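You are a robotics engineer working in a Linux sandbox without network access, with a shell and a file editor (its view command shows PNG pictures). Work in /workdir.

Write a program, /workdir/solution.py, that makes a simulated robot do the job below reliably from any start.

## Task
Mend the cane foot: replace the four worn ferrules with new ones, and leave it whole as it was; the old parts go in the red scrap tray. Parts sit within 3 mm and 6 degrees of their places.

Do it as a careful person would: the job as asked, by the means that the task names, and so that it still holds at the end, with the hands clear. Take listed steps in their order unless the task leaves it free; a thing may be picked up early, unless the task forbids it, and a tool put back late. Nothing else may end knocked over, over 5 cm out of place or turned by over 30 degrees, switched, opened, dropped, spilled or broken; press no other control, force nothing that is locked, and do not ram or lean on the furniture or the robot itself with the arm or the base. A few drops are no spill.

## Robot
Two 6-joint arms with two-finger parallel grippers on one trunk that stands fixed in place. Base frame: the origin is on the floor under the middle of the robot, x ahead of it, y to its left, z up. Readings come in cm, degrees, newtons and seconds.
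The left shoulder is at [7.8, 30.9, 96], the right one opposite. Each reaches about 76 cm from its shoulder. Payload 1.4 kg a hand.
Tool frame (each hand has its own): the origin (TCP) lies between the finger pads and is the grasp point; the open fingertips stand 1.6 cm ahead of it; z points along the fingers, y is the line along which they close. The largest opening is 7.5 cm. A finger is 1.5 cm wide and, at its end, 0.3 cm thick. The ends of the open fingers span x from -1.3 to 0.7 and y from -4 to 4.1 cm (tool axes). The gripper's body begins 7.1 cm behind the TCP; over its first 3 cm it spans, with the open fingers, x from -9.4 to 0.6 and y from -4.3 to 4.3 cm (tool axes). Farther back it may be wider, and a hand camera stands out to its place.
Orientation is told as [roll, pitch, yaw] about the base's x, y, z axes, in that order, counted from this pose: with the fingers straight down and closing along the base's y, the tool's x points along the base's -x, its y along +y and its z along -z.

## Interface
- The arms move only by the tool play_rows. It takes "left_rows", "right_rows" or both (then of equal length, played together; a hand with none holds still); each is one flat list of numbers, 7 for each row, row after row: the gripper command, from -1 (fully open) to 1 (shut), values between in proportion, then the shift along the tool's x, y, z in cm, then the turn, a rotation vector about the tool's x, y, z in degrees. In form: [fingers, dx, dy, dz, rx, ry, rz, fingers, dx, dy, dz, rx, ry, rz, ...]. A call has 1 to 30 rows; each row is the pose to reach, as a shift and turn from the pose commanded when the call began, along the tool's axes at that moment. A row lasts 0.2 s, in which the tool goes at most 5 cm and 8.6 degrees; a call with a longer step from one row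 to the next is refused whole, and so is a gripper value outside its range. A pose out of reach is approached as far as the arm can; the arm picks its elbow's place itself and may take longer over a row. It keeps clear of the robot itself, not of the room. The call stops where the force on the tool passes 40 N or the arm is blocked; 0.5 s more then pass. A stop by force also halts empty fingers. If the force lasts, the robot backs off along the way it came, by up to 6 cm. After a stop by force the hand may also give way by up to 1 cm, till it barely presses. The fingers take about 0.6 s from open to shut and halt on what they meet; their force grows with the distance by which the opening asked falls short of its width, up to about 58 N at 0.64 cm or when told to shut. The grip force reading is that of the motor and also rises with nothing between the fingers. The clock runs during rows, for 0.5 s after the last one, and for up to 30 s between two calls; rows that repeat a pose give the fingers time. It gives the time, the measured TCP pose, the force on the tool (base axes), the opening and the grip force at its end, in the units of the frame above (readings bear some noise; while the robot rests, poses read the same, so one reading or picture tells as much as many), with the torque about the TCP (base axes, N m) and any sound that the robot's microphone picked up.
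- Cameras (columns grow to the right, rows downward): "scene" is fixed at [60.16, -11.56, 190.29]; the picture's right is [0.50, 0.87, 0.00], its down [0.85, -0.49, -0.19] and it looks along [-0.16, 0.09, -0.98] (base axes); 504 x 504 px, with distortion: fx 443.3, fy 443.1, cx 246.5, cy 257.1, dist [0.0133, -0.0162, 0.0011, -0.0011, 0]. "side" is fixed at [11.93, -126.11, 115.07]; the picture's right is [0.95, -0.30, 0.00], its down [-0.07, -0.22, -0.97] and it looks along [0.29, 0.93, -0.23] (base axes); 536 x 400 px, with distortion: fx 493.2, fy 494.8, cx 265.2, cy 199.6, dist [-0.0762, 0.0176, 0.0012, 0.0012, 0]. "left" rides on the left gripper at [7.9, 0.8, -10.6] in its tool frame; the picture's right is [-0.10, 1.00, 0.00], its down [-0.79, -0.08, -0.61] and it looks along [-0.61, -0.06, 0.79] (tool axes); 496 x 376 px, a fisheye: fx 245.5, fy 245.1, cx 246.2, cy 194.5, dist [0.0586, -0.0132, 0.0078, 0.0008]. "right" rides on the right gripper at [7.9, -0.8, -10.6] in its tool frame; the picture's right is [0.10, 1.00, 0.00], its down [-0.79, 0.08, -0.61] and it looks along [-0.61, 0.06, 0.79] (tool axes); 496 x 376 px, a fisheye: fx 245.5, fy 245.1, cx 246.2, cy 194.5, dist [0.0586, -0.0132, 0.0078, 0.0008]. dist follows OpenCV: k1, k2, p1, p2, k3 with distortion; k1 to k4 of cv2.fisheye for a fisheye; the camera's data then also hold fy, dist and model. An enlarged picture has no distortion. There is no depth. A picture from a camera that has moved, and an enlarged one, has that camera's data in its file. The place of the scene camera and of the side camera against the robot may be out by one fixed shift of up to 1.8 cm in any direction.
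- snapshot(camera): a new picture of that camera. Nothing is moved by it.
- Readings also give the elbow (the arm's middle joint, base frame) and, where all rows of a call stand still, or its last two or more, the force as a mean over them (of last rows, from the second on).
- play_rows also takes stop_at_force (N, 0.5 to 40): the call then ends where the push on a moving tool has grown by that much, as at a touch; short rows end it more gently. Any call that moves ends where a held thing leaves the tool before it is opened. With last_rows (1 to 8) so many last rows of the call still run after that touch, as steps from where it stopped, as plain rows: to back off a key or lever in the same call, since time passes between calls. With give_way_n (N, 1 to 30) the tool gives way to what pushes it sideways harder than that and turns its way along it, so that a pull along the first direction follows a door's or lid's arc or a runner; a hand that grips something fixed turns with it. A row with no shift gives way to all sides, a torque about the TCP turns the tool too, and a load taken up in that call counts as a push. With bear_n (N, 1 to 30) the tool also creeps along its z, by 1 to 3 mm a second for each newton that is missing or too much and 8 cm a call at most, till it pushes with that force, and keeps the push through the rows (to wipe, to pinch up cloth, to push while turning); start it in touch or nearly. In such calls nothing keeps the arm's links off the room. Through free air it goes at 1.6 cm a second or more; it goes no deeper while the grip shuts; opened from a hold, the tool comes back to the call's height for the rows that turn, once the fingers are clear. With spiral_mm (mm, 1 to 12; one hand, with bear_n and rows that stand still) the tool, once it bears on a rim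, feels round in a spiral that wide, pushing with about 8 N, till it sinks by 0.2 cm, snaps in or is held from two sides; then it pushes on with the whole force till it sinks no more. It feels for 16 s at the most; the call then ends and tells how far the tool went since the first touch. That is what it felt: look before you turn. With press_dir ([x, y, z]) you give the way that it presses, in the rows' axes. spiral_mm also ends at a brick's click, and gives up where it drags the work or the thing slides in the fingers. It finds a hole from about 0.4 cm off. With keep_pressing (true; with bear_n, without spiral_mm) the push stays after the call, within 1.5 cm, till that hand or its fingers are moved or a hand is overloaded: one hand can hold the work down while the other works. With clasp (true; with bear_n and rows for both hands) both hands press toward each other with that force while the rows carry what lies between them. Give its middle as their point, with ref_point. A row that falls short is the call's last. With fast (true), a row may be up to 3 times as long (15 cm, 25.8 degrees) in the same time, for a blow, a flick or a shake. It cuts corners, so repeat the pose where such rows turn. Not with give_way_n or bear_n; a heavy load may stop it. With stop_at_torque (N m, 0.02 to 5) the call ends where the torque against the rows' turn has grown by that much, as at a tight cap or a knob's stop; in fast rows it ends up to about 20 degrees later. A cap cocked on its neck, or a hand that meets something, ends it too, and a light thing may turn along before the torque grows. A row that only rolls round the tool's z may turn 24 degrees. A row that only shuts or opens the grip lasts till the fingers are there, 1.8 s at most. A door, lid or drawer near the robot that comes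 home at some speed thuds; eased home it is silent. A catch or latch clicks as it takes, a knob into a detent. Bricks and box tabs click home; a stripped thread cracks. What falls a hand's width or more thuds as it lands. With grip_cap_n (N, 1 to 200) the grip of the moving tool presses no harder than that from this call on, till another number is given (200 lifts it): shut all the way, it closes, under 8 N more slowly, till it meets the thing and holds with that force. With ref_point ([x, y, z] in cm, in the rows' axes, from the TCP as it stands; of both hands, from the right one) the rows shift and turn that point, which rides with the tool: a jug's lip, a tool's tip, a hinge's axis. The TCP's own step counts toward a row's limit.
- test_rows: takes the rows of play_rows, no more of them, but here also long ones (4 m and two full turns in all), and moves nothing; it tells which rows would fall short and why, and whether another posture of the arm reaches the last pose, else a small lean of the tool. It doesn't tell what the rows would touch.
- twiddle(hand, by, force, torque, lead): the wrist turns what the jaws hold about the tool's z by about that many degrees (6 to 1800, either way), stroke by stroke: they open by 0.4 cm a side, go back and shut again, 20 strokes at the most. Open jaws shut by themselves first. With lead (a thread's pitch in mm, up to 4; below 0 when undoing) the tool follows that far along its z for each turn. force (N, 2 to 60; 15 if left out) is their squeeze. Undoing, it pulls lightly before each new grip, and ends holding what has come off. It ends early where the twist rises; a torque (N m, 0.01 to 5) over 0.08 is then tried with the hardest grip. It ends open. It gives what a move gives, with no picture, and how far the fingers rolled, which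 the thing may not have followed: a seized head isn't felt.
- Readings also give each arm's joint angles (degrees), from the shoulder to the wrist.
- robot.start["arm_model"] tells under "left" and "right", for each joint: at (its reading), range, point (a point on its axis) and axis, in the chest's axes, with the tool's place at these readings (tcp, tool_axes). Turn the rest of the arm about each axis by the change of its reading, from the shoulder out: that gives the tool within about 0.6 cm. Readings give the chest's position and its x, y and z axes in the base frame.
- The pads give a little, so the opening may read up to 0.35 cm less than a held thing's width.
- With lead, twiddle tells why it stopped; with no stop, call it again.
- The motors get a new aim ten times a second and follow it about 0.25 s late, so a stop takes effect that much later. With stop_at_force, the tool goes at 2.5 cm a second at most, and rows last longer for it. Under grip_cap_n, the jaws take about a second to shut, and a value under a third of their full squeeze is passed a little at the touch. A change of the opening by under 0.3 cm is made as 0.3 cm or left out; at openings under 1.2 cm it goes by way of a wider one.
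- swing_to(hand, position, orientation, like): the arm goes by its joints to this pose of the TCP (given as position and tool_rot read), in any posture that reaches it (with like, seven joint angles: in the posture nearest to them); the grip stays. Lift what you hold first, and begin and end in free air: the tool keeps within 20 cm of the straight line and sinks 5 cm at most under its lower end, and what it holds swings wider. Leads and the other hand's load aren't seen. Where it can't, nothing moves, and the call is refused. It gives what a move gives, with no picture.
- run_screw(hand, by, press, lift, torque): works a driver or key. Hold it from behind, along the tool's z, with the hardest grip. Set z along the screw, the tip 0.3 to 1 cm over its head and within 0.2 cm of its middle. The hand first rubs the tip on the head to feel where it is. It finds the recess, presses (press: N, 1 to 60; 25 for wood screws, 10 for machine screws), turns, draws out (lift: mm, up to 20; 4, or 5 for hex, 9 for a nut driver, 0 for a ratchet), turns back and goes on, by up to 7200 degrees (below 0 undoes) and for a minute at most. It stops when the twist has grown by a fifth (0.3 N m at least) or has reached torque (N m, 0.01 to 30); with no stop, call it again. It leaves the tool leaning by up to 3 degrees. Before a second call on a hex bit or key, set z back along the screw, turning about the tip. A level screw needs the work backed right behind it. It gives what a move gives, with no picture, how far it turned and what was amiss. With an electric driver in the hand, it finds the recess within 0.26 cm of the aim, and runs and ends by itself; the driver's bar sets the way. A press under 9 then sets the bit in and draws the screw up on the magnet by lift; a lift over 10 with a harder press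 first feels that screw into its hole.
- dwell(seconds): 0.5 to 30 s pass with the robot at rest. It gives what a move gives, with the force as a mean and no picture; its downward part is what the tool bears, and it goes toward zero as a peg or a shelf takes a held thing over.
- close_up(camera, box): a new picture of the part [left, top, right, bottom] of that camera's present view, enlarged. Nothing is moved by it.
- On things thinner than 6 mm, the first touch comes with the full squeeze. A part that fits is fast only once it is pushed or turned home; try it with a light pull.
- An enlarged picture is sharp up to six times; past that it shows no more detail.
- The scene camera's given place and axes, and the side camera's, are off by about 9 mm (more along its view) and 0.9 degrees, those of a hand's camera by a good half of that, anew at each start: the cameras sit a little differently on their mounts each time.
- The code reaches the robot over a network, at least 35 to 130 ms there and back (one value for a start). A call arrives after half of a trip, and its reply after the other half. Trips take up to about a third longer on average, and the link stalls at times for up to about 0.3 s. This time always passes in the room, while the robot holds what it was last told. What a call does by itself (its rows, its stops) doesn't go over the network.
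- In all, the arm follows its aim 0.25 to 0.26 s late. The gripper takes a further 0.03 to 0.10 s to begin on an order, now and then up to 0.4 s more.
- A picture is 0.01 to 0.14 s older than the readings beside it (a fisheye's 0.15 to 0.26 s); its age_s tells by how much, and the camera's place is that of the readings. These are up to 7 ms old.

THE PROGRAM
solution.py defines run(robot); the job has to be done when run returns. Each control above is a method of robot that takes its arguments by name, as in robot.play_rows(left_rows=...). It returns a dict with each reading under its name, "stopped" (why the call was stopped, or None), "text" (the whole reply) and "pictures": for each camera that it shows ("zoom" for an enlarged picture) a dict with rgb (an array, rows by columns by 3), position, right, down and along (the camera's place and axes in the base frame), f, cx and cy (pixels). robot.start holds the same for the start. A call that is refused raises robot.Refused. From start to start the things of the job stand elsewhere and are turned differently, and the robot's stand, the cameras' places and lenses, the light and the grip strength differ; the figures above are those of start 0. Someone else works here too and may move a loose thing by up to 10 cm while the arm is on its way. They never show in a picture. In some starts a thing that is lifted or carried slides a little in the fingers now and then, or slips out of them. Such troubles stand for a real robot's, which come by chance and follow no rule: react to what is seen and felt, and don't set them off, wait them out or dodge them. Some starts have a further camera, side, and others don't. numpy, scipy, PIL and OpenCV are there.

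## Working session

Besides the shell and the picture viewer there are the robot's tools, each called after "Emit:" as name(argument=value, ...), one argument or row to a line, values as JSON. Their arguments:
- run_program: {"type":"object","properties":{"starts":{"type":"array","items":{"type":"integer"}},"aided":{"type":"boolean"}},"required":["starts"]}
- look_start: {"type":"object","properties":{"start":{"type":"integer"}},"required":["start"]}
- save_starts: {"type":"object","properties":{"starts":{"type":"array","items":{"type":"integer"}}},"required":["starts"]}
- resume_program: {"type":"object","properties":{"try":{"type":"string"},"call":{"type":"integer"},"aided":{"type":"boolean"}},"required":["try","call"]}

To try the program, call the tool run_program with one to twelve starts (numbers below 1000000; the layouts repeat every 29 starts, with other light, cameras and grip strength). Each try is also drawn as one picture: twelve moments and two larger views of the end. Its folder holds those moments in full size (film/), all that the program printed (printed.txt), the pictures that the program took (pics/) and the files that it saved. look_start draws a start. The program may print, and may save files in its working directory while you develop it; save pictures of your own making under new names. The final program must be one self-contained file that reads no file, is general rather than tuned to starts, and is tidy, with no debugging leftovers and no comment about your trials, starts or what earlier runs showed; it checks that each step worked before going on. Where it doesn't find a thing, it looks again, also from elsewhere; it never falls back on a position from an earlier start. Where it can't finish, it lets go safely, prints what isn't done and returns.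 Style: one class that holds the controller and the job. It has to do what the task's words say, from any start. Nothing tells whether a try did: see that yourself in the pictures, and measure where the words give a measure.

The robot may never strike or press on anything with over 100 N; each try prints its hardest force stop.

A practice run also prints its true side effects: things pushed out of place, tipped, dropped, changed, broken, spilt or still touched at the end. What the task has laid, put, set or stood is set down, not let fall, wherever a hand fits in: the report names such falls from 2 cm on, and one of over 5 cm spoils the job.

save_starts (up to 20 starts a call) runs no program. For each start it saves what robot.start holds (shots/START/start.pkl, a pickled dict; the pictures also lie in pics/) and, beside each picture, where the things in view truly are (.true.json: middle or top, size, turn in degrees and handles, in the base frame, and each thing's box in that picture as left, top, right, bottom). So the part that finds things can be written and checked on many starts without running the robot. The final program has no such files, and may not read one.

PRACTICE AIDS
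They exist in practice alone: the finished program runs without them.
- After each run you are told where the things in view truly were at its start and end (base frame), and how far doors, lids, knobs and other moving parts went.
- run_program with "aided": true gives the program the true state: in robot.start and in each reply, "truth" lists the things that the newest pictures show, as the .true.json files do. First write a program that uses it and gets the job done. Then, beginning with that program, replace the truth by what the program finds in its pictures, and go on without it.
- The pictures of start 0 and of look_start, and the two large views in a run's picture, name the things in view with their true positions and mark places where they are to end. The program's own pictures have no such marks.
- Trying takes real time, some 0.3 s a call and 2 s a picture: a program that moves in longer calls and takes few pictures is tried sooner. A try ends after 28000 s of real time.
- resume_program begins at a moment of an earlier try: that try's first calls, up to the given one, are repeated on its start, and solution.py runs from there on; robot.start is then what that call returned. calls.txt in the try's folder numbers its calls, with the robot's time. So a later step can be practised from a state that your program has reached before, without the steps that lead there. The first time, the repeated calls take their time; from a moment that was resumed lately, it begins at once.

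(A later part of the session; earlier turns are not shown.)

```bash
cd /workdir && sed -n 1,470p src/e_job.py
```

```text
from d_plan import *


# ---------------------------------------------------------------- what the hand cameras see

# A finger's outline (x, distance out from the pad, z): along the curved edge, over the tip, up the back.
FINGER_EDGE = np.array([(-4.43, 0, -3.8), (-3.04, 0, -1.7), (-1.64, 0, 0.4), (-0.51, 0, 1.6), (0.55, 0, 1.49),
                        (0.55, 0.27, 1.48), (0.7, 0.43, -0.5), (0.7, 0.92, -2.2), (0.7, 1.64, -3.8)])
FINGER_ROOT = np.array([(0.7, 3.7, -7), (0.7, 0, -7), (-9, 0, -5.7)])
FERRULE_OUTLINE = solid_outline(FERRULE)
ROD_OUTLINE = joined_outline(solid_outline(ROD, 90, floor=-3.0), solid_outline(([(0.72, 0.0)],), 50))


def fit_loose(view, pos, spread, shade):
    """A ferrule at rest near pos. An outline hardly tells a tilt, so lying flat or standing is preferred to leaning."""
    flat = frame_along(ferrule_axis(rad(np.arange(0, 360, 20)), LYING))
    leaning = frame_along(ferrule_axis(*grid(rad(np.arange(0, 360, 30)), rad([60, 105]))))
    kinds = ((flat, [2, 2, 8], 0.05), (frame_along(np.array([UP, -UP])), [2, 2, 0.01], 0.05), (leaning, [6, 6, 8], 0))
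    fits = [(fit_outline(view, FERRULE_OUTLINE, pos, rots, spread, rad(lean), shade), bonus) for rots, lean, bonus in kinds]
    return max(fits, key=lambda pair: pair[0].rank + pair[1])[0]


def fit_seated(view, pos, spread, shade):
    """A ferrule on a leg."""
    return fit_outline(view, FERRULE_OUTLINE, pos, [np.eye(3)], spread, rad([2.5, 2.5, 0.01]), shade)


def fit_rod(view, top, spread):
    """The top of a bare leg. The gap between two legs has a like outline, but not one colour all the way down."""
    def patchiness(pos, rot):
        across = np.outer(np.linspace(-0.6, 0.6, 7), unit(np.cross(pos - view.pos, rot[:, 2])))
        pixels = project(view, pos + across - np.linspace(0.9, 2.8, 8)[:, None, None] * rot[:, 2])
        pixels = pixels[np.all(in_picture(view, pixels) & (sample(view.hidden, pixels) < 0.5), axis=1)]
        return 2 * max(sample(tones(view.rgb), pixels).std(axis=0).mean() - 0.08, 0) if len(pixels) > 2 else 0

    return fit_outline(view, ROD_OUTLINE, top, [np.eye(3)], spread, rad([2.5, 2.5, 0.01]), "other",
                       tries=8 if spread > 0.5 else 3, flaw=patchiness)


def fit_held(view, hold, width):
    """A new ferrule in the fingers. It may have slid or swung, and is squeezed oval unless it is at a leg's top."""
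    pos, rot = view.tool
    oval = np.diag([1, np.interp(width, [2.75, 2.94, 3.08], [0.91, 0.94, 1.0]), 1])
    best = None
    for slide, pivot in ((0, 0), (1.2, 0), (0, -20), (0, 20), (0, -40), (0, 40)):
        swing = turn([0, rad(pivot), 0])
        place = pos + rot @ (PINCH + swing @ (hold.pos - PINCH)) - slide * UP
        fit = fit_outline(view, FERRULE_OUTLINE, place, [rot @ oval @ frame_along(swing @ hold.axis)],
                          [0.35, 0.2, 0.35], rad([1, 5, 1]), "black", frame=rot)
        if best is None or fit.score > best.score + 0.05:
            best = fit
        if best.score > 0.72:
            break
    return best


def calibrate_lens(picture, pos, rot, opening):
    """The hand camera's pose in the tool frame: as given, and as the fingers in its picture show it to be."""
    lens = view_of(picture)
    lens.pos, lens.rot = (lens.pos - pos) @ rot, rot.T @ lens.rot
    given = lens.pos, lens.rot
    finger = FINGER_EDGE + [0, opening / 2, 0]
    fit = fit_outline(lens, line_outline([finger, finger[::-1] * [1, -1, 1]]), np.zeros(3), [np.eye(3)],
                      0.4, rad(0.5), "black")
    if fit.score > 0.35:
        lens.pos, lens.rot = (lens.pos - fit.pos) @ fit.rot, fit.rot.T @ lens.rot
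    return given, lens


def cover_hull(view, corners):
    """Marks a convex thing as hiding what lies behind it."""
    edges = np.linspace(corners[:, None], corners[None], 6).reshape(-1, 3)
    cv2.fillConvexPoly(view.hidden, cv2.convexHull(np.clip(project(view, edges), -9999, 9999).astype(np.int32)), 1.0)


def cover_ferrule(view, ferrule):
    rims = [radius * heading(np.arange(12) * np.pi / 6) + place * UP for radius, place in ((1.3, -2.05), (1.7, 2))]
    cover_hull(view, ferrule.pos + np.vstack(rims) @ ferrule.rot.T)


def arm_shadow(view, arm, joints):
    """The pixels of a fixed camera that an arm would cover."""
    centres, radii = arm_balls(arm, joints, arm.opening, arm.hold)
    sizes = view.f[0] * (radii + 1) / np.maximum((centres - view.pos) @ view.rot[:, 2], 5)
    covered = np.zeros_like(view.hidden)
    for (u, v), size in zip(np.clip(project(view, centres), -9999, 9999), sizes):
        cv2.circle(covered, (int(u), int(v)), int(size), 1.0, -1)
    return covered


def nearby(pos, things, reach):
    """How many of the things lie within reach of a place, as seen from above."""
    return sum(np.linalg.norm((thing.pos - pos)[:2]) < reach for thing in things)


def mouth_offset(ferrule, rod):
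    """How far a ferrule's mouth is above a leg's top, and how far beside it."""
    offset = ferrule.pos - 2 * ferrule.axis - rod.pos
    gap = offset @ rod.axis
    return gap, np.linalg.norm(offset - gap * rod.axis)


class CaneMender:
    """Leads both arms and does the job with them. A step that goes wrong raises RuntimeError and is taken anew."""

    def __init__(self, robot):
        self.robot = robot
        self.reading = robot.start
        self.told = ""                      # the whole reply to the last move, with what was heard
        self.chest = np.array(robot.start["chest position"], float)
        self.arms = [self.wake(hand) for hand in HANDS]
        self.views = {name: view_of(picture) for name, picture in robot.start["pictures"].items()}
        self.scene_shift = np.zeros(3)      # how far the scene camera is from its given place
        self.table = self.chest[2] - 22     # a usual working height, until the cane foot is measured
        self.tabletop, self.paper = table_regions(self.views["scene"], self.table)
        self.fitter = self.helper = self.cane = self.tray = self.board = None
        self.legs, self.loose = [], []      # loose: the ferrules on the table or in the tray
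        self.missed = []                    # where a hand has worked in vain, and how it was turned
        self.survey_due = self.recovery_due = False

    def wake(self, hand):
        arm = arm_geometry(self.robot.start, hand)
        pos, rot = read_pose(self.robot.start, hand)
        arm.name, arm.opening, arm.hold, arm.parked = hand, FULL_OPENING, None, False
        arm.outward = np.sign(arm.base[1] - self.chest[1])
        arm.aim = arm.joints = inverse(arm, pos, rot)[0]
        arm.sag, arm.way, arm.friction = np.zeros(6), np.zeros(6), FRICTION.copy()
        arm.tray_failures = 0               # how often the arm has found no way into the tray
        arm.mount, arm.lens = calibrate_lens(self.robot.start["pictures"][hand], pos, rot, self.width(arm))
        return arm

    # ------------------------------------------------------------ moving

    def pose(self, arm):
        return read_pose(self.reading, arm.name)

    def other_than(self, arm):
        return self.arms[arm is self.arms[0]]

    def width(self, arm):
        return self.reading[arm.name + "_gripper_width"]

    def send(self, arm, aims, **options):
        """Plays one row for each commanded posture. Tells why they were stopped, if they were."""
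        fingers = float(np.clip(1 - 2 * arm.opening / FULL_OPENING, -1, 1))
        for first in range(0, len(aims), 30):
            here, frame = forward(arm, arm.aim)
            pos, rot = forward(arm, aims[first:first + 30])
            rows = np.c_[np.full(len(pos), fingers), (pos - here) @ frame, np.degrees(turn_vector(frame.T @ rot))]
            self.reading = self.robot.play_rows(**{arm.name + "_rows": rows.ravel().tolist()}, **options)
            arm.joints, arm.aim = inverse(arm, *self.pose(arm))[0], aims[first:first + 30][-1]
            self.told, stopped = self.reading["text"], self.reading["stopped"]
            if "out of reach" in self.told:
                stopped = stopped or "unable to reach a pose"
            if stopped:
                self.stay(arm)
                return stopped
        return None

    def stay(self, arm):
        """Commands the pose that the arm has now. Rows count from the command, so after a stop it is set anew."""
        arm.aim, arm.way = arm.joints + arm.sag, np.zeros(6)
        pos, rot = forward(arm, arm.aim)
        angles = Rotation.from_matrix(rot @ FINGERS_DOWN).as_euler("xyz", degrees=True)
        with suppress(self.robot.Refused):
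            self.reading = self.robot.swing_to(hand=arm.name, position=pos.tolist(), orientation=angles.tolist(),
                                               like=list(self.reading[arm.name + "_joint angles"]))
            arm.joints = inverse(arm, *self.pose(arm))[0]
            self.told += self.reading["text"]

    def follow(self, arm, stretches, pace=1.0, touch=False, **options):
        """Leads the arm through stretches of postures, commanding ahead of them by what the joints will trail.

        Where no touch is expected, the trailing is learnt from where the arm comes to rest, and a stop is an error."""
        before, aims = arm.joints, [arm.aim]
        for stretch in stretches:
            path = [aims[-1]]
            for joints in stretch:
                if joints is not before:
                    arm.way = np.clip(arm.way + (joints - before) / rad(0.1), -1, 1)
                path.append(np.clip(joints + arm.sag + arm.friction * arm.way, *arm.limits + rad([[2], [-2]])))
                before = joints
            aims += list(paced(arm, np.array(path), pace))
        arm.parked = False
        stopped = self.send(arm, np.array(aims[1:] + aims[-1:]), **options)
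        if touch:
            return
        if stopped:
            raise RuntimeError(f"the {arm.name} arm was {stopped}")
        if np.linalg.norm(self.pose(arm)[0] - forward(arm, before)[0]) > 3 or np.abs(before - arm.joints).max() > rad(7):
            arm.sag = np.zeros(6)
            self.stay(arm)
            raise RuntimeError(f"something holds the {arm.name} arm back")
        miss = np.clip(before - arm.joints, -rad(1.5), rad(1.5))
        arm.sag = np.clip(arm.sag + 0.45 * miss, -rad(4), rad(4))
        arm.friction = np.clip(arm.friction + 0.15 * miss * arm.way, 0.3 * FRICTION, 3 * FRICTION)

    def move(self, arm, pos, rot=None, **how):
        """Takes the tool straight to a pose nearby."""
        here, frame = self.pose(arm)
        parts = np.linspace(0, 1, 7)[1:, None]
        rots = turn(parts * turn_vector((frame if rot is None else rot) @ frame.T)) @ frame
        self.follow(arm, [inverse(arm, here + parts * (pos - here), rots)[0]], **how)

    def lift(self, arm, height=HOVER):
        pos, _ = self.pose(arm)
        self.move(arm, pos + height * UP, pace=0.6)

    def grip(self, arm, opening, force=200):
        arm.opening = opening
        self.send(arm, np.array([arm.aim] * 2), grip_cap_n=force)

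    def bear(self, arm, joints, *forces, **how):
        """From a posture at which the tool is held fast, pulls up with each force in turn (below zero: pushes)."""
        self.follow(arm, [[joints + strain(arm, joints, force * UP)] for force in forces], touch=True, **how)

    def tugs(self, arm, joints, way):
        """Pulls up (way 1) or pushes down (way -1) on what the hand has seized, harder after each yield.

        Soft joints must be commanded far past the posture for a high force. In plain rows the robot allows that
        only for a moment, so the last tugs are made under its own force control."""
        for force in (28, 36):
            self.bear(arm, joints, way * force, way * force, 16 if way > 0 else -3)
            yield
        for force in (28, 40):
            direction = way * UP @ forward(arm, arm.aim)[1]
            self.bear(arm, joints, *[way * force] * 5, bear_n=30, press_dir=direction.tolist())
            self.stay(arm)
            yield

    def travel(self, arm, goal):
        """Takes the arm to a posture, round whatever is in the way."""
        other, room = self.other_than(arm), self.room()
        centres, radii = (part[-24::2] for part in arm_balls(other, other.joints, other.opening))
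        room.blocks += [block(centre, [0, 0, 0], rounding=radius + 3) for centre, radius in zip(centres, radii)]
        stretches = route(room, arm, goal)
        if stretches is None:
            raise RuntimeError(f"no free way for the {arm.name} arm")
        self.follow(arm, [stretch[1:] for stretch in stretches], pace=0.6 if arm.hold else 1.0)

    def hover(self, arm, pos, rot, height=HOVER):
        """Brings the tool over a pose, with the other arm out of the way."""
        if not self.other_than(arm).parked:
            self.park(self.other_than(arm))
        self.travel(arm, inverse(arm, pos + height * UP, rot)[0])

    def sink_to(self, arm, pos, rot):
        """Comes to a pose from above, every joint always from the same side, so that it then sinks straight on."""
        goal, above = inverse(arm, np.array([pos, pos + UP]), np.array([rot, rot]))[0]
        side = np.where(np.abs(above - goal) > rad(0.1), np.sign(above - goal), 1)
        back = goal + side * np.maximum(np.abs(above - goal), rad(0.6))
        self.follow(arm, [[back], [goal]], pace=0.3)

    def park(self, arm, wanted=None):
        """Draws an arm in on its own side, or else where it hides the least of the wanted places of the table."""
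        view = self.views["scene"]
        pixels = project(view, np.dstack([PLAN_XY, np.full(PLAN_XY.shape[:2], self.table)])[::6, ::6])
        bearings = (30, 45, 15) if wanted is None else (30, 45, 15, 0, -20, -40)
        wanted = (self.work_area() if wanted is None else wanted)[::6, ::6]
        postures = [np.r_[arm.outward * rad(bearing), TUCKED] for bearing in bearings]
        best = int(np.argmin([np.sum(sample(arm_shadow(view, arm, joints), pixels) * wanted) + 3 * k
                              for k, joints in enumerate(postures)]))
        if np.abs(postures[best] - arm.joints).max() > rad(5):
            self.travel(arm, postures[best])
        arm.parked = bearings[best] > 0

    # ------------------------------------------------------------ looking

    def look(self, camera, point=None, radius=None):
        """A view in the base frame; with a point, an enlarged one of the ball around it."""
        arm = next((arm for arm in self.arms if arm.name == camera), None)
        if point is None:
            view = view_of(self.robot.snapshot(camera=camera)["pictures"][camera])
        else:
            wide = self.views[camera] if arm is None else arm.lens
            if arm is not None:
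                pos, rot = self.pose(arm)
                point = (point - pos) @ rot
            size = np.array(wide.rgb.shape[1::-1])
            half = np.clip(wide.f[0] * radius / np.linalg.norm(point - wide.pos), size[0] / 12, size.min() / 2 - 1)
            middle = np.clip(project(wide, point), half, size - half)
            box = [int(edge) for edge in np.r_[middle - half, middle + half]]
            view = view_of(self.robot.close_up(camera=camera, box=box)["pictures"]["zoom"])
        view.camera = camera
        if arm is None:
            view.pos = view.pos + self.scene_shift
            for each in self.arms:
                view.hidden = np.maximum(view.hidden, arm_shadow(view, each, each.joints))
            if point is None:
                self.views[camera] = view
            return view
        rot = view.rot @ arm.mount[1].T
        pos = view.pos - rot @ arm.mount[0]
        view.pos, view.rot, view.tool = pos + rot @ arm.lens.pos, rot @ arm.lens.rot, (pos, rot)
        finger = np.vstack([FINGER_EDGE, FINGER_ROOT]) + [0, self.width(arm) / 2, 0]
        for corners in (finger, finger * [1, -1, 1], np.c_[tuple(grid([-9.4, 0.7], [-6, 6], [-7, -10]))]):
            cover_hull(view, pos + corners @ rot.T)
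        return view

    def work_area(self):
        near = np.min([np.linalg.norm(PLAN_XY - arm.base[:2], axis=2) for arm in self.arms], axis=0) < 72
        return (near & (self.paper < 0)) * np.where(self.tabletop > 0, 1.0, 0.3 * (self.tabletop > -25))

    def scene_views(self):
        """Pictures of the scene camera, the arms each time uncovering what they hid before."""
        wanted = self.work_area()
        for _ in range(3):
            for arm in sorted(self.arms, key=lambda arm: arm.joints[1]):    # an outstretched arm draws in first
                self.park(arm, wanted)
            view = self.look("scene")
            yield view
            wanted = wanted * np.where(plan_of(view, self.table, view.hidden) > 0.5, 5, 0.2)

    def hand_views(self):
        """Pictures of the hand cameras, each arm drawn in and turned to one part of the table after another."""
        for arm in self.arms:
            self.park(self.other_than(arm))
            for bearing in arm.outward * rad([-40, 0, 40, 80]):
                if plan_value(self.tabletop, arm.base[None] + 40 * heading(bearing))[0] > -8:
                    self.travel(arm, np.r_[bearing, TUCKED])
                    yield self.look(arm.name)

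    def find_cane(self):
        for view in self.scene_views():
            tops, _ = guess_cane(view, self.table + FOOT_HEIGHT)
            zoom = self.look("scene", tops.mean(axis=0), 14)
            fits = [fit_outline(zoom, FERRULE_OUTLINE, top - 2 * UP, [np.eye(3)], [0.4, 0.4, 0.3], 0.005, "grey", tries=2)
                    for top in tops]
            good = np.array([fit.score for fit in fits]) > 0.4
            if good.sum() >= 3:
                break
        else:
            raise RuntimeError("the cane foot is not to be seen")
        seen = on_level(zoom, project(zoom, [fit.pos + 1.5 * UP for fit in fits]), tops[0, 2] - 0.5)[good] @ [1, 1j, 0]
        stretch, middle = np.polyfit(LEG_PLACES[good] @ [1, 1j, 0], seen, 1)
        middle = zoom.pos + ([middle.real, middle.imag, tops[0, 2] - 0.5] - zoom.pos) / abs(stretch)
        self.table = middle[2] + 0.5 - FOOT_HEIGHT
        self.cane = Record(pos=np.r_[middle[:2], self.table], rot=turn(np.angle(stretch) * UP))
        self.fitter, self.helper = sorted(self.arms, key=lambda arm: np.linalg.norm(arm.base - self.cane.pos))
        self.legs = [Record(pos=self.cane.pos + self.cane.rot @ place + (FOOT_HEIGHT - 2) * UP, state="worn")
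                     for place in LEG_PLACES]
        self.legs.sort(key=lambda leg: np.linalg.norm(leg.pos - self.fitter.base))
        self.tabletop, self.paper = table_regions(view, self.table)

    def register(self):
        """Finds how far the scene camera is off, by looking at a ferrule from close by."""
        leg = self.legs[0]
        pos, rot, _ = self.leg_grasp(leg)
        expected = leg.pos
        for height, spread in ((9.0, 1.8), (HOVER, 0.8)):
            self.hover(self.fitter, pos + expected - leg.pos, rot, height)
            seen = fit_seated(self.look(self.fitter.name, expected, 2.8 + 2 * spread), expected, spread, "grey")
            if seen.score < 0.4:
                raise RuntimeError("the hand camera doesn't see the ferrule that the scene camera shows")
            expected = seen.pos
        shift = expected - leg.pos
        self.scene_shift, self.table = self.scene_shift + shift, self.table + shift[2]
        for thing in (self.cane, self.views["scene"], *self.legs):
            thing.pos = thing.pos + shift
        for leg in self.legs:
            leg.seat = leg.pos              # where the hand camera sees the middle of a seated ferrule
        self.map_table(self.views["scene"])

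    def map_table(self, view, anew=True):
        """Notes where the table's top, the peg board and the tray are. A further view only adds to that."""
        regions = table_regions(view, self.table)
        self.tabletop, self.paper = regions if anew else np.maximum(regions, (self.tabletop, self.paper))
        board = find_board(view, self.table, self.tabletop > 4)
        if self.board is None or board.score > (0.9 if anew else 1) * self.board.score:
            self.board = board
        tray = find_tray(view, self.table, self.tabletop > -15)
        if tray.share > 0.5 and (anew or self.tray is None):
            for ferrule in filter(self.in_tray, self.loose):
                ferrule.pos = ferrule.pos + tray.pos - self.tray.pos
            self.tray = tray

    def in_tray(self, ferrule):
        return self.tray is not None and bool(depth_in_tray(self.tray, ferrule.pos) > 0.5)

    def scrapped(self, loose):
        return sum(ferrule.worn and self.in_tray(ferrule) for ferrule in loose)

    def survey(self):
        """Finds the tray and all ferrules that are not on a leg or in a hand."""
        found = []
        for k, view in enumerate(chain(self.scene_views(), self.hand_views())):
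            if view.camera == "scene":
                self.map_table(view, anew=k == 0)
            self.add_ferrules(view, found, first=k == 0)
            if self.tray is not None and not self.lacking(found):
                break
        if self.tray is None:
            raise RuntimeError("the scrap tray is not to be seen")
        hidden = [old for old in self.loose if old.worn and self.in_tray(old) and not nearby(old.pos, found, 2.8)]
        found += hidden[:max(self.scrapped(self.loose) - self.scrapped(found), 0)]
        found.sort(key=lambda ferrule: 0.1 * self.misses(ferrule) - ferrule.score - self.scrapped([ferrule]))
        self.loose, self.survey_due = [], False
        for worn in (False, True):          # of more finds than there are ferrules, the least credible are left out
            self.loose += [ferrule for ferrule in found if ferrule.worn == worn][:self.at_large(worn)]

    def at_large(self, worn):
        """How many ferrules of a kind are neither on a leg nor in a hand."""
        on_legs = sum(leg.state in (("worn",) if worn else ("loose", "done")) for leg in self.legs)
        return max(4 - on_legs - sum(arm.hold.worn == worn for arm in self.arms if arm.hold), 0)

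    def lacking(self, found):
        """The kinds (worn or not) of which a loose ferrule is neither among these nor known to be in the tray."""
        kinds = [ferrule.worn for ferrule in found if self.misses(ferrule) < 2]
        kinds += [True] * (self.scrapped(self.loose) - self.scrapped(found))
        return [worn for worn in (False, True) if kinds.count(worn) < self.at_large(worn)]

    def misses(self, ferrule):
        return nearby(ferrule.pos, self.missed, 2.2)

    def add_ferrules(self, view, found, first):
        """Takes a closer look at each spot that may be a loose ferrule. Later views only add what is lacking."""
        spots = rubber_spots(plan_of(view, self.table + 1.5)) * np.sqrt(self.work_area())
        apart, sight = (2.2, np.inf) if view.camera == "scene" else (5.0, 55.0)
        spots *= plan_of(view, self.table + 1.5, view.hidden) < 0.5
        spots *= np.linalg.norm(PLAN_XY - view.pos[:2], axis=2) < sight
        zoom = None
        for x, y, strength in peaks(spots, 24, 2.5):
            spot = np.array([x, y, self.table + 1.5])
            if strength < (0.16 if self.lacking(found) else 0.35 if first else np.inf):
                break
            if self.on_cane(view, spot) or nearby(spot, found, apart):
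                continue
            if zoom is None or not in_picture(zoom, project(zoom, spot + 3.5 * heading(np.arange(6)))).all():
                zoom = self.look(view.camera, spot, 9)
            fit = fit_loose(zoom, spot, [0.5, 0.5, 0.4], "grey")
            if 0.55 < fit.score < 0.85:     # perhaps only a part of it was found
                fit = max(fit, fit_loose(zoom, spot, [1.0, 1.0, 0.4], "grey"), key=lambda fit: fit.rank)
            pos, worn = self.at_rest(zoom, fit), looks_worn(zoom, fit)
            if (fit.score > 0.72 and not self.on_cane(view, pos) and not nearby(pos, found, apart)
                    and (first or worn in self.lacking(found))):
                found.append(Record(pos=pos, axis=fit.axis, worn=worn, score=fit.score))

    def on_cane(self, view, spot):
        """Whether what shows at this spot is a part of the cane foot or its clamp."""
        ray = np.linspace(spot, spot + (view.pos - spot) * FOOT_HEIGHT / (view.pos - spot)[2], 12)
        return any(distance_to(part, ray).min() < 0 for part in self.cane_blocks())

    def at_rest(self, view, ferrule):
        """The place on a ferrule's line of sight at which it rests on the table or the peg board."""
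        ends = ferrule.pos + np.outer([-1.6, 1.6], ferrule.axis)
        inside = np.abs((ends - self.board.pos) @ turn(self.board.yaw * UP))[:, :2].max(axis=1) < BOARD_HALF - 0.4
        height = self.table + resting_height(ferrule.axis) + BOARD_HEIGHT * inside.all()
        return on_level(view, project(view, ferrule.pos), height)

    # ------------------------------------------------------------ what is in the way

    def cane_blocks(self, without=()):
        blocks = [block(self.cane.pos + 2 * UP, [6.2, 6.2, 2.2], self.cane.rot)]
        for leg in self.legs:
            bend = np.r_[leg.pos[:2], self.table + 5.6]
            blocks.append(bar(self.cane.pos + 4.6 * UP, bend, 1.0))
            if not any(leg is other for other in without):
                blocks.append(bar(bend, leg.pos, 1.0) if leg.state == "bare" else bar(bend + 2 * UP, leg.pos + UP, 1.7))
        return blocks

    def room(self, without=()):
        """Everything that a hand has to keep clear of, but for the things it is after."""
        plate = block(self.chest + [3, 0, -12], [11.3, 41.5, 2.2])        # on which the arms stand
        blocks = [plate, bar(self.chest - 60 * UP, self.chest + 70 * UP, 8)]
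        blocks += [bar(arm.base + plate.pos[2] * UP, arm.base + self.chest[2] * UP, 6) for arm in self.arms]
        if self.cane:
            blocks += self.cane_blocks(without)
        if self.tray:
            rot = turn(self.tray.yaw * UP)
            for side in ([1, 0], [-1, 0], [0, 1], [0, -1]):
```

```bash
cd /workdir && sed -n 470,932p src/e_job.py
```

```text
            for side in ([1, 0], [-1, 0], [0, 1], [0, -1]):
                middle = self.tray.pos + rot @ np.r_[side * TRAY_HALF, TRAY_HEIGHT / 2]
                blocks.append(block(middle, np.r_[np.abs(side[::-1]) * TRAY_HALF, TRAY_HEIGHT / 2], rot))
        if self.board:
            rot = turn(self.board.yaw * UP)
            blocks.append(block(self.board.pos, [BOARD_HALF, BOARD_HALF, BOARD_HEIGHT], rot, soft=True))
            blocks += [block(self.board.pos + rot @ peg, [0, 0, 2.1], rounding=0.8, soft=True) for peg in PEG_PLACES]
        blocks += [bar(other.pos - 0.8 * other.axis, other.pos + other.axis, 1.6, soft=True)
                   for other in self.loose if not any(other is thing for thing in without)]
        return Record(table=self.table, tabletop=self.tabletop, paper=self.paper, plate=plate, blocks=blocks,
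                      missed=self.missed)

    # ------------------------------------------------------------ taking the worn ferrules off

    def leg_grasp(self, leg):
        """The tool's pose and hold for a ferrule on a leg: nearly upright, where the arm is stiffest along the leg."""
        slopes = rad(np.arange(0, 46, 3))
        holds = [hold_across(slope, HEAD, pinch=np.array([-0.4, 0, -0.1])) for slope in slopes]
        costs, pos, rot = best_poses(self.room([leg]), self.fitter, holds, leg.pos[None], UP[None], rises=(0, 3, 6))
        best = int(np.argmin(costs[:, 0] + 12 * (slopes - rad(12)) ** 2))
        if not np.isfinite(costs[best, 0]):
            raise RuntimeError("a leg is out of reach")
        return pos[best, 0], rot[best, 0], holds[best]

    def take_hold(self, arm, hold, seen, rot, force):
        """Goes down round a ferrule that the hand camera has just seen, and shuts the fingers on it."""
        pos = seen.pos - rot @ hold.pos
        arm.opening = hold.width + 1.6
        for _ in range(4):
            self.sink_to(arm, pos + 3 * UP, rot)
            miss = np.linalg.norm(self.pose(arm)[0] - pos - 3 * UP)
            if miss < 0.3:
                break
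        if miss > 1.0:
            raise RuntimeError(f"the {arm.name} hand doesn't get over a ferrule")
        self.move(arm, pos, rot, pace=0.25, touch=True)
        self.grip(arm, 0, force)
        if self.width(arm) > hold.width + 0.1:
            if self.reading[arm.name + "_force"][2] > 8:    # fingertips that are pressed to the table can't slide
                self.move(arm, self.pose(arm)[0] + 0.2 * UP, rot, touch=True)
            self.grip(arm, 0, force)
        if not 1.9 < self.width(arm) < hold.width + 0.3:
            raise RuntimeError(f"the {arm.name} hand shut on {self.width(arm):.1f} cm, which is no ferrule")

    def seize(self, leg):
        """Takes a firm hold of the ferrule on a leg. A leg that turns out to have none is noted as bare."""
        arm = self.fitter
        pos, rot, hold = self.leg_grasp(leg)
        arm.opening, hold.worn, hold.offered = FULL_OPENING, leg.state == "worn", None
        with self.trying(pos, rot):
            self.hover(arm, pos, rot)
            view = self.look(arm.name, leg.seat, 4.4)
            seen = fit_seated(view, leg.seat, 0.8, "grey" if hold.worn else "black")
            if seen.score < 0.5:
                if fit_rod(view, leg.seat + ROD_TOP * UP, 0.8).score > max(seen.score, 0.45):
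                    leg.state = "bare"
                raise RuntimeError("no ferrule is to be seen on a leg")
            if hold.worn:
                leg.seat = seen.pos
            self.take_hold(arm, hold, seen, turn_between(UP, seen.axis) @ rot, FIRM_GRIP)
        return hold

    def pull_off(self, leg, hold):
        """Pulls the seized ferrule off its leg."""
        arm = self.fitter
        (start, rot), joints = self.pose(arm), arm.joints
        for _ in self.tugs(arm, joints, 1):
            if self.pose(arm)[0][2] - start[2] > 2:
                break
        else:
            self.bear(arm, joints, 0)
            raise RuntimeError("a ferrule doesn't come off its leg")
        self.move(arm, start + max(6, self.pose(arm)[0][2] - start[2]) * UP, rot, touch=True)
        self.check_hold(arm)
        arm.hold, leg.state = hold, "bare"

    def scrap(self, arm):
        """Sets the worn ferrule in the hand down on a free part of the tray's floor.

        If the hand doesn't fit in, the ferrule is passed on. If neither hand does, it is let go at the rim's height."""
        floor = np.c_[tuple(grid(np.linspace(-6.5, 6.5, 14), np.linspace(-4, 4, 9), [0.4]))]
        floor = self.tray.pos + floor @ turn(self.tray.yaw * UP).T
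        pose = self.resting_pose(arm, floor, np.zeros(len(floor)))
        if pose is None and self.other_than(arm).tray_failures:
            pose = self.resting_pose(arm, floor + 2 * UP, np.zeros(len(floor)))
        if pose is None:
            arm.tray_failures += 1
            self.lay_down(arm, None)
            return
        self.hover(arm, *pose, 6)
        if not arm.hold.offered and tray_has_moved(self.look("scene"), self.tray):
            arm.hold.offered = self.tray
            self.survey()
            return
        self.set_down(arm, *pose)

    def resting_pose(self, arm, spots, spot_costs):
        """The best tool pose for setting the ferrule in the hand down on one of the spots, whichever way up.

        Where the hand doesn't fit in, it may let go a finger's width above the ground."""
        rng, count = np.random.default_rng(0), 60000
        spot, drop = rng.integers(len(spots), size=count), rng.choice([0, 0, 0.6, 1.2], count)
        rot = tool_rotation(*rad([rng.uniform(-180, 180, count), rng.uniform(0, 66, count), rng.normal(0, 6, count)]))
        places = spots[spot] + np.outer(drop + resting_height(rot @ arm.hold.axis), UP)
        pos = places - rot @ arm.hold.pos
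        some = np.flatnonzero(inverse(arm, pos, rot)[1] > rad(4))[:6000]
        costs, places, pos, rot = (spot_costs[spot] + 1.5 * drop)[some], places[some], pos[some], rot[some]
        costs += pose_costs(self.room(), arm, pos, rot, arm.hold.width + 1.0, rises=(0, 3, 6))
        here, frame = self.pose(arm)
        costs += np.linalg.norm(rot - frame, axis=(1, 2)) + 0.02 * np.linalg.norm(pos - here, axis=1)
        costs += ~stays_put(rot @ arm.hold.axis)
        for other in self.loose:
            apart = np.linalg.norm((places - other.pos)[:, :2], axis=1)
            costs += np.where(apart > 3.8, 2 * np.maximum(5 - apart, 0) ** 2, np.inf)
        return (pos[np.argmin(costs)], rot[np.argmin(costs)]) if np.isfinite(costs).any() else None

    def set_down(self, arm, pos, rot):
        hold = arm.hold
        self.move(arm, pos - 0.2 * UP, rot, pace=0.5, touch=True)
        self.check_hold(arm)
        self.grip(arm, hold.width + 1.0)
        arm.hold = None
        self.loose.append(Record(pos=pos + rot @ hold.pos, axis=rot @ hold.axis, worn=hold.worn, score=0.8))
        self.survey_due |= not stays_put(self.loose[-1].axis)
        self.lift(arm, 6)

    def check_hold(self, arm):
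        if self.width(arm) < 1.5:
            raise RuntimeError(f"a ferrule has slipped out of the {arm.name} hand")

    # ------------------------------------------------------------ bringing the new ferrules

    def fitting_poses(self, leg, holds):
        """For each hold: the cost and the tool's pose for putting a ferrule on a leg with both in side view."""
        room = self.room([leg])
        for other in self.legs:
            if other is not leg:
                in_line = leg.pos + 14 * unit(leg.pos - other.pos)
                room.blocks.append(bar(in_line - 3 * UP, in_line + 6 * UP, 1.0, soft=True))
        costs, pos, rot = best_poses(room, self.fitter, holds, leg.pos[None], UP[None], rises=(0, 3, 5.5))
        tilts = np.arcsin(-rot[:, 0, 2, 0])
        usable = np.array([abs(hold.axis[1]) < 0.3 and place_held(hold)[0] > 0.2 for hold in holds]) & (tilts > rad(38))
        return np.where(usable, costs[:, 0] + 2 * np.maximum(tilts - rad(50), 0), np.inf), pos[:, 0], rot[:, 0]

    def finishing_costs(self, arm, holds, leg):
        """For each hold, what it costs the arm to bring a ferrule to the leg; with no leg, to the tray."""
        if leg is None:
            return np.full(len(holds), 9 * arm.tray_failures + max(np.linalg.norm((self.tray.pos - arm.base)[:2]) - 70, 0))
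        return self.fitting_poses(leg, holds)[0] if arm is self.fitter else np.full(len(holds), np.inf)

    def way_stations(self, origin, leg, ferrule=None):
        """Free places to lay a ferrule down, each with an axis and the cost of its way from origin to its goal."""
        room = self.room([ferrule])
        spots = np.dstack([PLAN_XY, np.full(PLAN_XY.shape[:2], self.table + 1.4)])
        space = np.min([distance_to(obstacle, spots) for obstacle in room.blocks] + [self.tabletop, -self.paper], axis=0)
        reaches = [np.linalg.norm(PLAN_XY - arm.base[:2], axis=2) for arm in (self.fitter, self.helper)]
        bother = (0.1 * np.maximum(8 - space, 0) ** 2 + 0.02 * np.linalg.norm(spots - (leg or self.tray).pos, axis=2)
                  + 0.01 * np.maximum(np.min(reaches, axis=0) - 44, 0) ** 2 + 0.1 * np.maximum(12 - self.tabletop, 0))
        bother[(space < 4) | (reaches[0] > 58)] = 9
        shared, own = bother + 0.05 * np.maximum(reaches[1] - 54, 0) ** 2, np.where(reaches[1] > 56, bother, 9)
        spots = np.vstack([peaks(-shared, 8, 5), peaks(-own, 8, 5)])
        spots = spots[spots[:, 2] > -8]
        if not len(spots):
            raise RuntimeError("no room to lay a ferrule down")
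        spot, way = grid(np.arange(len(spots)), rad(np.arange(0, 360, 20)))
        axes, holds = ferrule_axis(way, LYING), NECK_HOLDS[::2]
        places = np.c_[spots[spot, :2], self.table + resting_height(axes)]
        handling = np.array([best_poses(room, arm, holds, places, axes, rises=(0, HOVER))[0] for arm in self.arms])
        finishing = np.array([self.finishing_costs(arm, holds, leg) for arm in self.arms])
        onward = np.min(handling + finishing[..., None], axis=(0, 1), initial=30) - spots[spot, 2]
        for _ in range(2):
            relayed = handling + RELAY + np.min(handling + onward, axis=2, keepdims=True)
            onward = np.minimum(onward, relayed.min(axis=(0, 1)) - spots[spot, 2])
        to_cane = np.linalg.norm((np.linspace(origin, places, 12) - self.cane.pos)[..., :2], axis=2).min(axis=0)
        onward += 0.02 * np.linalg.norm(places - origin, axis=1) + 2 * (to_cane < 11)
        # A ferrule that can't be laid flat is let go tilted, and sinks onto its side.
        best = np.argsort(onward.reshape(len(spots), -1))[:, :3] + np.flatnonzero(way == 0)[:, None]
        tilted, tilt = grid(best.ravel(), rad([100, 115]))
        station, tilt = np.r_[np.arange(len(spot)), tilted], np.r_[np.full(len(spot), LYING), tilt]
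        axes = ferrule_axis(way[station], tilt)
        return np.c_[places[station, :2], self.table + resting_height(axes)], axes, onward[station] + 10 * (tilt - LYING)

    def plan_pick(self, ferrule, leg):
        """The arm, hold and tool rotation for a loose ferrule that make the rest of its way the easiest."""
        room, options, stations = self.room([ferrule]), [], None
        for arm in (self.fitter, self.helper):
            costs, _, rot = best_poses(room, arm, HOLDS, ferrule.pos[None], ferrule.axis[None])
            costs = costs[:, 0] + [hold.cost for hold in HOLDS]
            possible = np.flatnonzero(costs < costs.min() + 6)
            if not len(possible):
                continue
            holds = [HOLDS[k] for k in possible]
            stations = stations or self.way_stations(ferrule.pos, leg, ferrule)
            laying = best_poses(room, arm, holds, *stations[:2], rises=(0, HOVER))[0]
            onward = np.minimum(self.finishing_costs(arm, holds, leg), RELAY + np.min(laying + stations[2], axis=1))
            options += [(costs[k] + rest, arm, HOLDS[k], rot[k, 0]) for k, rest in zip(possible, onward)]
        if not any(np.isfinite(option[0]) for option in options):
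            raise RuntimeError("no way to pick up a ferrule")
        return min(options, key=lambda option: option[0])[1:]

    def sight_loose(self, arm, ferrule):
        """A loose ferrule's pose as the hand camera sees it; if it isn't at its place, it is looked for around there."""
        for spread, clear in ((1.0, 0.45), (2.5, 0.65)):
            view = self.look(arm.name, ferrule.pos, 3 + 2.5 * spread)
            for _ in self.loose:
                seen = fit_loose(view, ferrule.pos, [spread, spread, 0.7], "grey" if ferrule.worn else "black")
                if seen.score < clear:
                    break
                if min(self.loose, key=lambda other: np.linalg.norm(other.pos - seen.pos)) is ferrule:
                    lowest = self.table + resting_height(seen.axis) - 0.6
                    seen.pos = on_level(view, project(view, seen.pos), max(seen.pos[2], lowest))
                    return seen
                cover_ferrule(view, seen)   # that is a neighbour: paint it out
                view.rgb, view.slopes = cv2.inpaint(view.rgb, view.hidden.astype(np.uint8), 3, cv2.INPAINT_TELEA), {}
        raise RuntimeError("a ferrule is not where it was seen")

    def approach(self, ferrule, leg):
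        """Brings a hand over a loose ferrule. If that lies otherwise than thought, the grasp is planned anew.

        Gives the arm, the hold, the tool's rotation and the ferrule as last seen (None if no two looks agree)."""
        for _ in range(3):
            arm, hold, rot = self.plan_pick(ferrule, leg)
            arm.opening = FULL_OPENING
            self.hover(arm, ferrule.pos - rot @ hold.pos, rot)
            seen = self.sight_loose(arm, ferrule)
            aimed = turn_between(ferrule.axis, seen.axis) @ rot
            if (np.linalg.norm(seen.pos - ferrule.pos) < 2.5 and angle_between(seen.axis, ferrule.axis) < rad(14)
                    and inverse(arm, seen.pos - aimed @ hold.pos, aimed)[1] > rad(2)):
                return arm, hold, rot, seen
            ground = np.clip(seen.pos[2] - resting_height(seen.axis), self.table, self.table + BOARD_HEIGHT)
            ferrule.axis, ferrule.pos = seen.axis, np.r_[seen.pos[:2], ground + resting_height(seen.axis)]
        return arm, hold, rot, None

    def fetch(self, ferrule, leg):
        """Picks a loose ferrule up."""
        with self.trying(ferrule.pos, np.zeros((3, 3))):
            arm, hold, rot, seen = self.approach(ferrule, leg)
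        with self.trying(ferrule.pos, rot):
            if seen is None:
                raise RuntimeError("the hand camera can't tell how a ferrule lies")
            self.take_hold(arm, hold, seen, turn_between(ferrule.axis, seen.axis) @ rot, LIGHT_GRIP)
        arm.hold = Record(**vars(hold), worn=ferrule.worn, offered=None)
        self.loose = [other for other in self.loose if other is not ferrule]
        self.lift(arm)
        self.check_hold(arm)

    def lay_down(self, arm, leg):
        """Lays the ferrule in the hand on the table, so that it can next be taken for the leg, or for the tray."""
        places, axes, onward = self.way_stations(self.pose(arm)[0], leg)
        costs, pos, rot = best_poses(self.room(), arm, [arm.hold], places, axes)
        best = int(np.argmin(costs[0] + onward))
        pose = pos[0, best], rot[0, best]
        if not np.isfinite(costs[0, best]):
            pose = self.resting_pose(arm, places * [1, 1, 0] + self.table * UP, onward)
        if pose is None:
            raise RuntimeError("no way to lay a ferrule down")
        self.hover(arm, *pose, 3)
        self.set_down(arm, *pose)

    # ------------------------------------------------------------ putting the new ferrules on

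    def sight_held(self, leg_top, spread):
        """A view of the ferrule in the fitter's hand and of the leg's top, and that ferrule's pose. Updates the hold."""
        arm, hold = self.fitter, self.fitter.hold
        self.check_hold(arm)
        pos, rot = self.pose(arm)
        ends = np.array([pos + rot @ hold.pos + 1.5 * UP, leg_top - 2.2 * UP])
        view = self.look(arm.name, ends.mean(axis=0), np.linalg.norm(ends[0] - ends[1]) / 2 + spread)
        held = fit_held(view, hold, self.width(arm))
        if held.score < 0.5:
            raise RuntimeError("the ferrule in the hand is not to be seen")
        pos, rot = view.tool
        hold.pos, hold.axis = (held.pos - pos) @ rot, held.axis @ rot
        cover_ferrule(view, held)
        return view, held

    def put_on(self, leg, pos, rot):
        """Lines the ferrule's mouth up with the leg by sight, slides it on and lets go."""
        arm = self.fitter
        arm.hold.offered = leg
        top, axes, spread = leg.seat + ROD_TOP * UP, [UP], 0.8
        self.hover(arm, pos + leg.seat - leg.pos, rot, ROD_TOP + 5.3)
        leg.state = "loose"                 # should the ferrule get away from here on, it may end on the leg
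        for attempt in range(16):
            view, held = self.sight_held(top, spread)
            rod = fit_rod(view, top, spread)
            if rod.score < 0.5:
                if spread > 0.5:
                    raise RuntimeError("the bare leg is not to be seen")
                self.lift(arm, 2)
                spread = 0.8
                continue
            axes.append(rod.axis)
            top, rod.axis, spread = rod.pos, unit(np.median(axes, axis=0)), 0.25
            gap, aside = mouth_offset(held, rod)
            if 0 < gap < 1.1 and aside < 0.15 + 0.01 * attempt and angle_between(held.axis, rod.axis) < rad(5):
                if self.slide_on(held, rod):
                    break
                self.move(arm, self.pose(arm)[0] + 2 * UP, pace=0.4, touch=True)
                continue
            if gap < 0.1:
                self.move(arm, self.pose(arm)[0] + (1.0 - gap) * UP, touch=True)
            askew = angle_between(rot @ arm.hold.axis, rod.axis)
            rot = turn_between(rot @ arm.hold.axis, rod.axis) @ rot
            along, off = place_held(arm.hold)
            if rot[2, 2] > -np.cos(rad(78)) or along > 2.5 or off > 0.9:
                raise RuntimeError("a ferrule has shifted in the fingers")
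            height = 2.6 + min(7 * max(askew - rad(3), 0), 2)
            self.sink_to(arm, top + height * rod.axis - rot @ arm.hold.pos, rot)
        else:
            raise RuntimeError("a ferrule doesn't go onto its leg")
        self.grip(arm, 5.0)
        arm.hold = None
        self.lift(arm, 4)

    def slide_on(self, held, rod):
        """Lowers the ferrule's mouth onto the leg and works it down in small circles. Tells whether it went on."""
        arm, quarters = self.fitter, np.arange(9)
        pos, rot = self.pose(arm)
        ahead = unit(rot[:, 2] * [1, 1, 0])
        circles = -0.15 * ahead - 0.35 * turn(np.outer(quarters * np.pi / 2, -UP)) @ ahead
        way = np.vstack([circles - np.outer(0.2 + 0.15 * quarters, UP), -0.1 * ahead - 1.5 * UP])
        start = pos - (mouth_offset(held, rod)[0] + 0.3) * UP
        self.move(arm, start, rot, pace=0.2, touch=True)
        for _ in range(3):
            self.follow(arm, [[inverse(arm, place, rot)[0]] for place in start + way], pace=0.4, touch=True)
            held = self.sight_held(rod.pos, 0.25)[1]
            gap, aside = mouth_offset(held, rod)
            if gap < -0.9 and aside < 0.5:
                return True
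            if gap > -0.15 or aside > 0.4:
                break
            pos, rot = self.pose(arm)
            start = pos + (2 + place_held(arm.hold)[0]) * (rod.axis - held.axis)
        return False

    def press_home(self, leg):
        """Takes the ferrule anew from above and pushes it home. If no snap is heard, tries it with a light pull."""
        arm, hold = self.fitter, self.seize(leg)
        self.bear(arm, arm.joints, -8, pace=0.3)
        joints = arm.joints
        if not any("heard: snap" in self.told for _ in self.tugs(arm, joints, -1)):
            self.bear(arm, joints + arm.sag, 10, 10, pace=0.3)
            pos, rot = self.pose(arm)
            if (pos + rot @ hold.pos - leg.seat)[2] > 1.3:
                self.pull_off(leg, hold)
                raise RuntimeError("a new ferrule doesn't hold on its leg")
            self.bear(arm, joints, -3, pace=0.3)
        self.grip(arm, 5.0)
        leg.state = "done"
        self.lift(arm)

    # ------------------------------------------------------------ the job

    def step(self):
        """Does the next thing that is due. Tells whether there was one."""
        def leg_that_is(state):
            return next((leg for leg in self.legs if leg.state == state), None)

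        def effort(ferrule):
            return np.linalg.norm(ferrule.pos - self.cane.pos) + 50 * self.misses(ferrule)

        holder = next((arm for arm in self.arms if arm.hold), None)
        leg = leg_that_is("bare")
        spares = [each for each in self.loose if not each.worn]
        strays = [each for each in self.loose if each.worn and not self.in_tray(each)
                  and self.misses(each) < (2 if leg and spares else 5)]
        if self.recovery_due:
            self.recover()
        elif self.board is None:
            self.find_cane()
            self.register()
        elif holder and holder.hold.worn:
            self.scrap(holder)
            self.survey_due |= not leg_that_is("worn")
        elif holder:
            self.deliver(holder, leg)
        elif self.survey_due or self.tray is None:
            self.survey()
        elif leg_that_is("worn"):          # those nearest to the tray first, since they stand in the way to it
            leg = min((leg for leg in self.legs if leg.state == "worn"), key=lambda leg: np.linalg.norm(leg.pos - self.tray.pos))
            self.pull_off(leg, self.seize(leg))
        elif strays and min(arm.tray_failures for arm in self.arms) < 2:
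            self.fetch(min(strays, key=effort), None)
        elif leg_that_is("loose"):
            self.press_home(leg_that_is("loose"))
            self.survey_due = not (leg and spares)
        elif leg and spares:
            self.fetch(min(spares, key=effort), leg)
        else:
            return False
        return True

    def deliver(self, arm, leg):
        """Puts the new ferrule in the hand on the leg, or else lays it down where it can be taken better."""
        offered, leg = arm.hold.offered, arm.hold.offered or leg or self.legs[0]
        cost, pos, rot = (part[0] for part in self.fitting_poses(leg, [arm.hold]))
        if arm is self.fitter and leg.state == "bare" and np.isfinite(cost) and not offered:
            with self.trying(pos, rot):
                self.put_on(leg, pos, rot)
            return
        self.lay_down(arm, leg)
        if offered:
            leg.state = "bare"

    def recover(self):
        """After a step has gone wrong: frees the hands that hold nothing loose, and has the table looked over."""
        self.recovery_due, self.survey_due = False, bool(self.board)
        for arm in self.arms:
            if not arm.parked:
                self.stay(arm)
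            if arm.hold:
                self.send(arm, np.array([arm.aim] * 8))
                arm.hold = arm.hold if self.width(arm) > 1.5 else None
            if not arm.hold and arm.opening < 3:
                self.grip(arm, 5.0)
            pos, _ = self.pose(arm)
            if pos[2] < self.table + FOOT_HEIGHT + 4 and not arm.parked:
                self.move(arm, pos + 4 * UP, touch=True)

    def withdraw(self):
        """Sets down whatever is still held and draws both arms in."""
        for arm in self.arms:
            if arm.hold:
                self.lay_down(arm, self.legs[0])
        for arm in self.arms:
            self.park(arm)

    @contextmanager
    def trying(self, pos, rot):
        """Notes a place, and the tool's rotation at it, as missed if the enclosed steps go wrong."""
        self.missed.append(Record(pos=pos, rot=rot))
        yield
        self.missed.pop()

    def attempt(self, action):
        """What the action returns, or None if it goes wrong."""
        try:
            return action()
        except (RuntimeError, self.robot.Refused) as mishap:
            print("Trouble:", mishap)
            self.recovery_due = True
            return None

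    def run(self):
        mishaps = 0
        for _ in range(120):
            busy = self.attempt(self.step)
            mishaps += busy is None
            if busy is False or mishaps > 14:
                break
        if self.recovery_due:
            self.attempt(self.recover)
        self.attempt(self.withdraw)
        fitted, scrapped = sum(leg.state == "done" for leg in self.legs), min(self.scrapped(self.loose), 4)
        if fitted < 4 or scrapped < 4:
            print(f"Not done: {4 - fitted} new ferrules are not fitted, {4 - scrapped} worn ones are not in the tray.")
        else:
            print("Done: four new ferrules are fitted, and the worn ones are in the scrap tray.")


def run(robot):
    CaneMender(robot).run()
```

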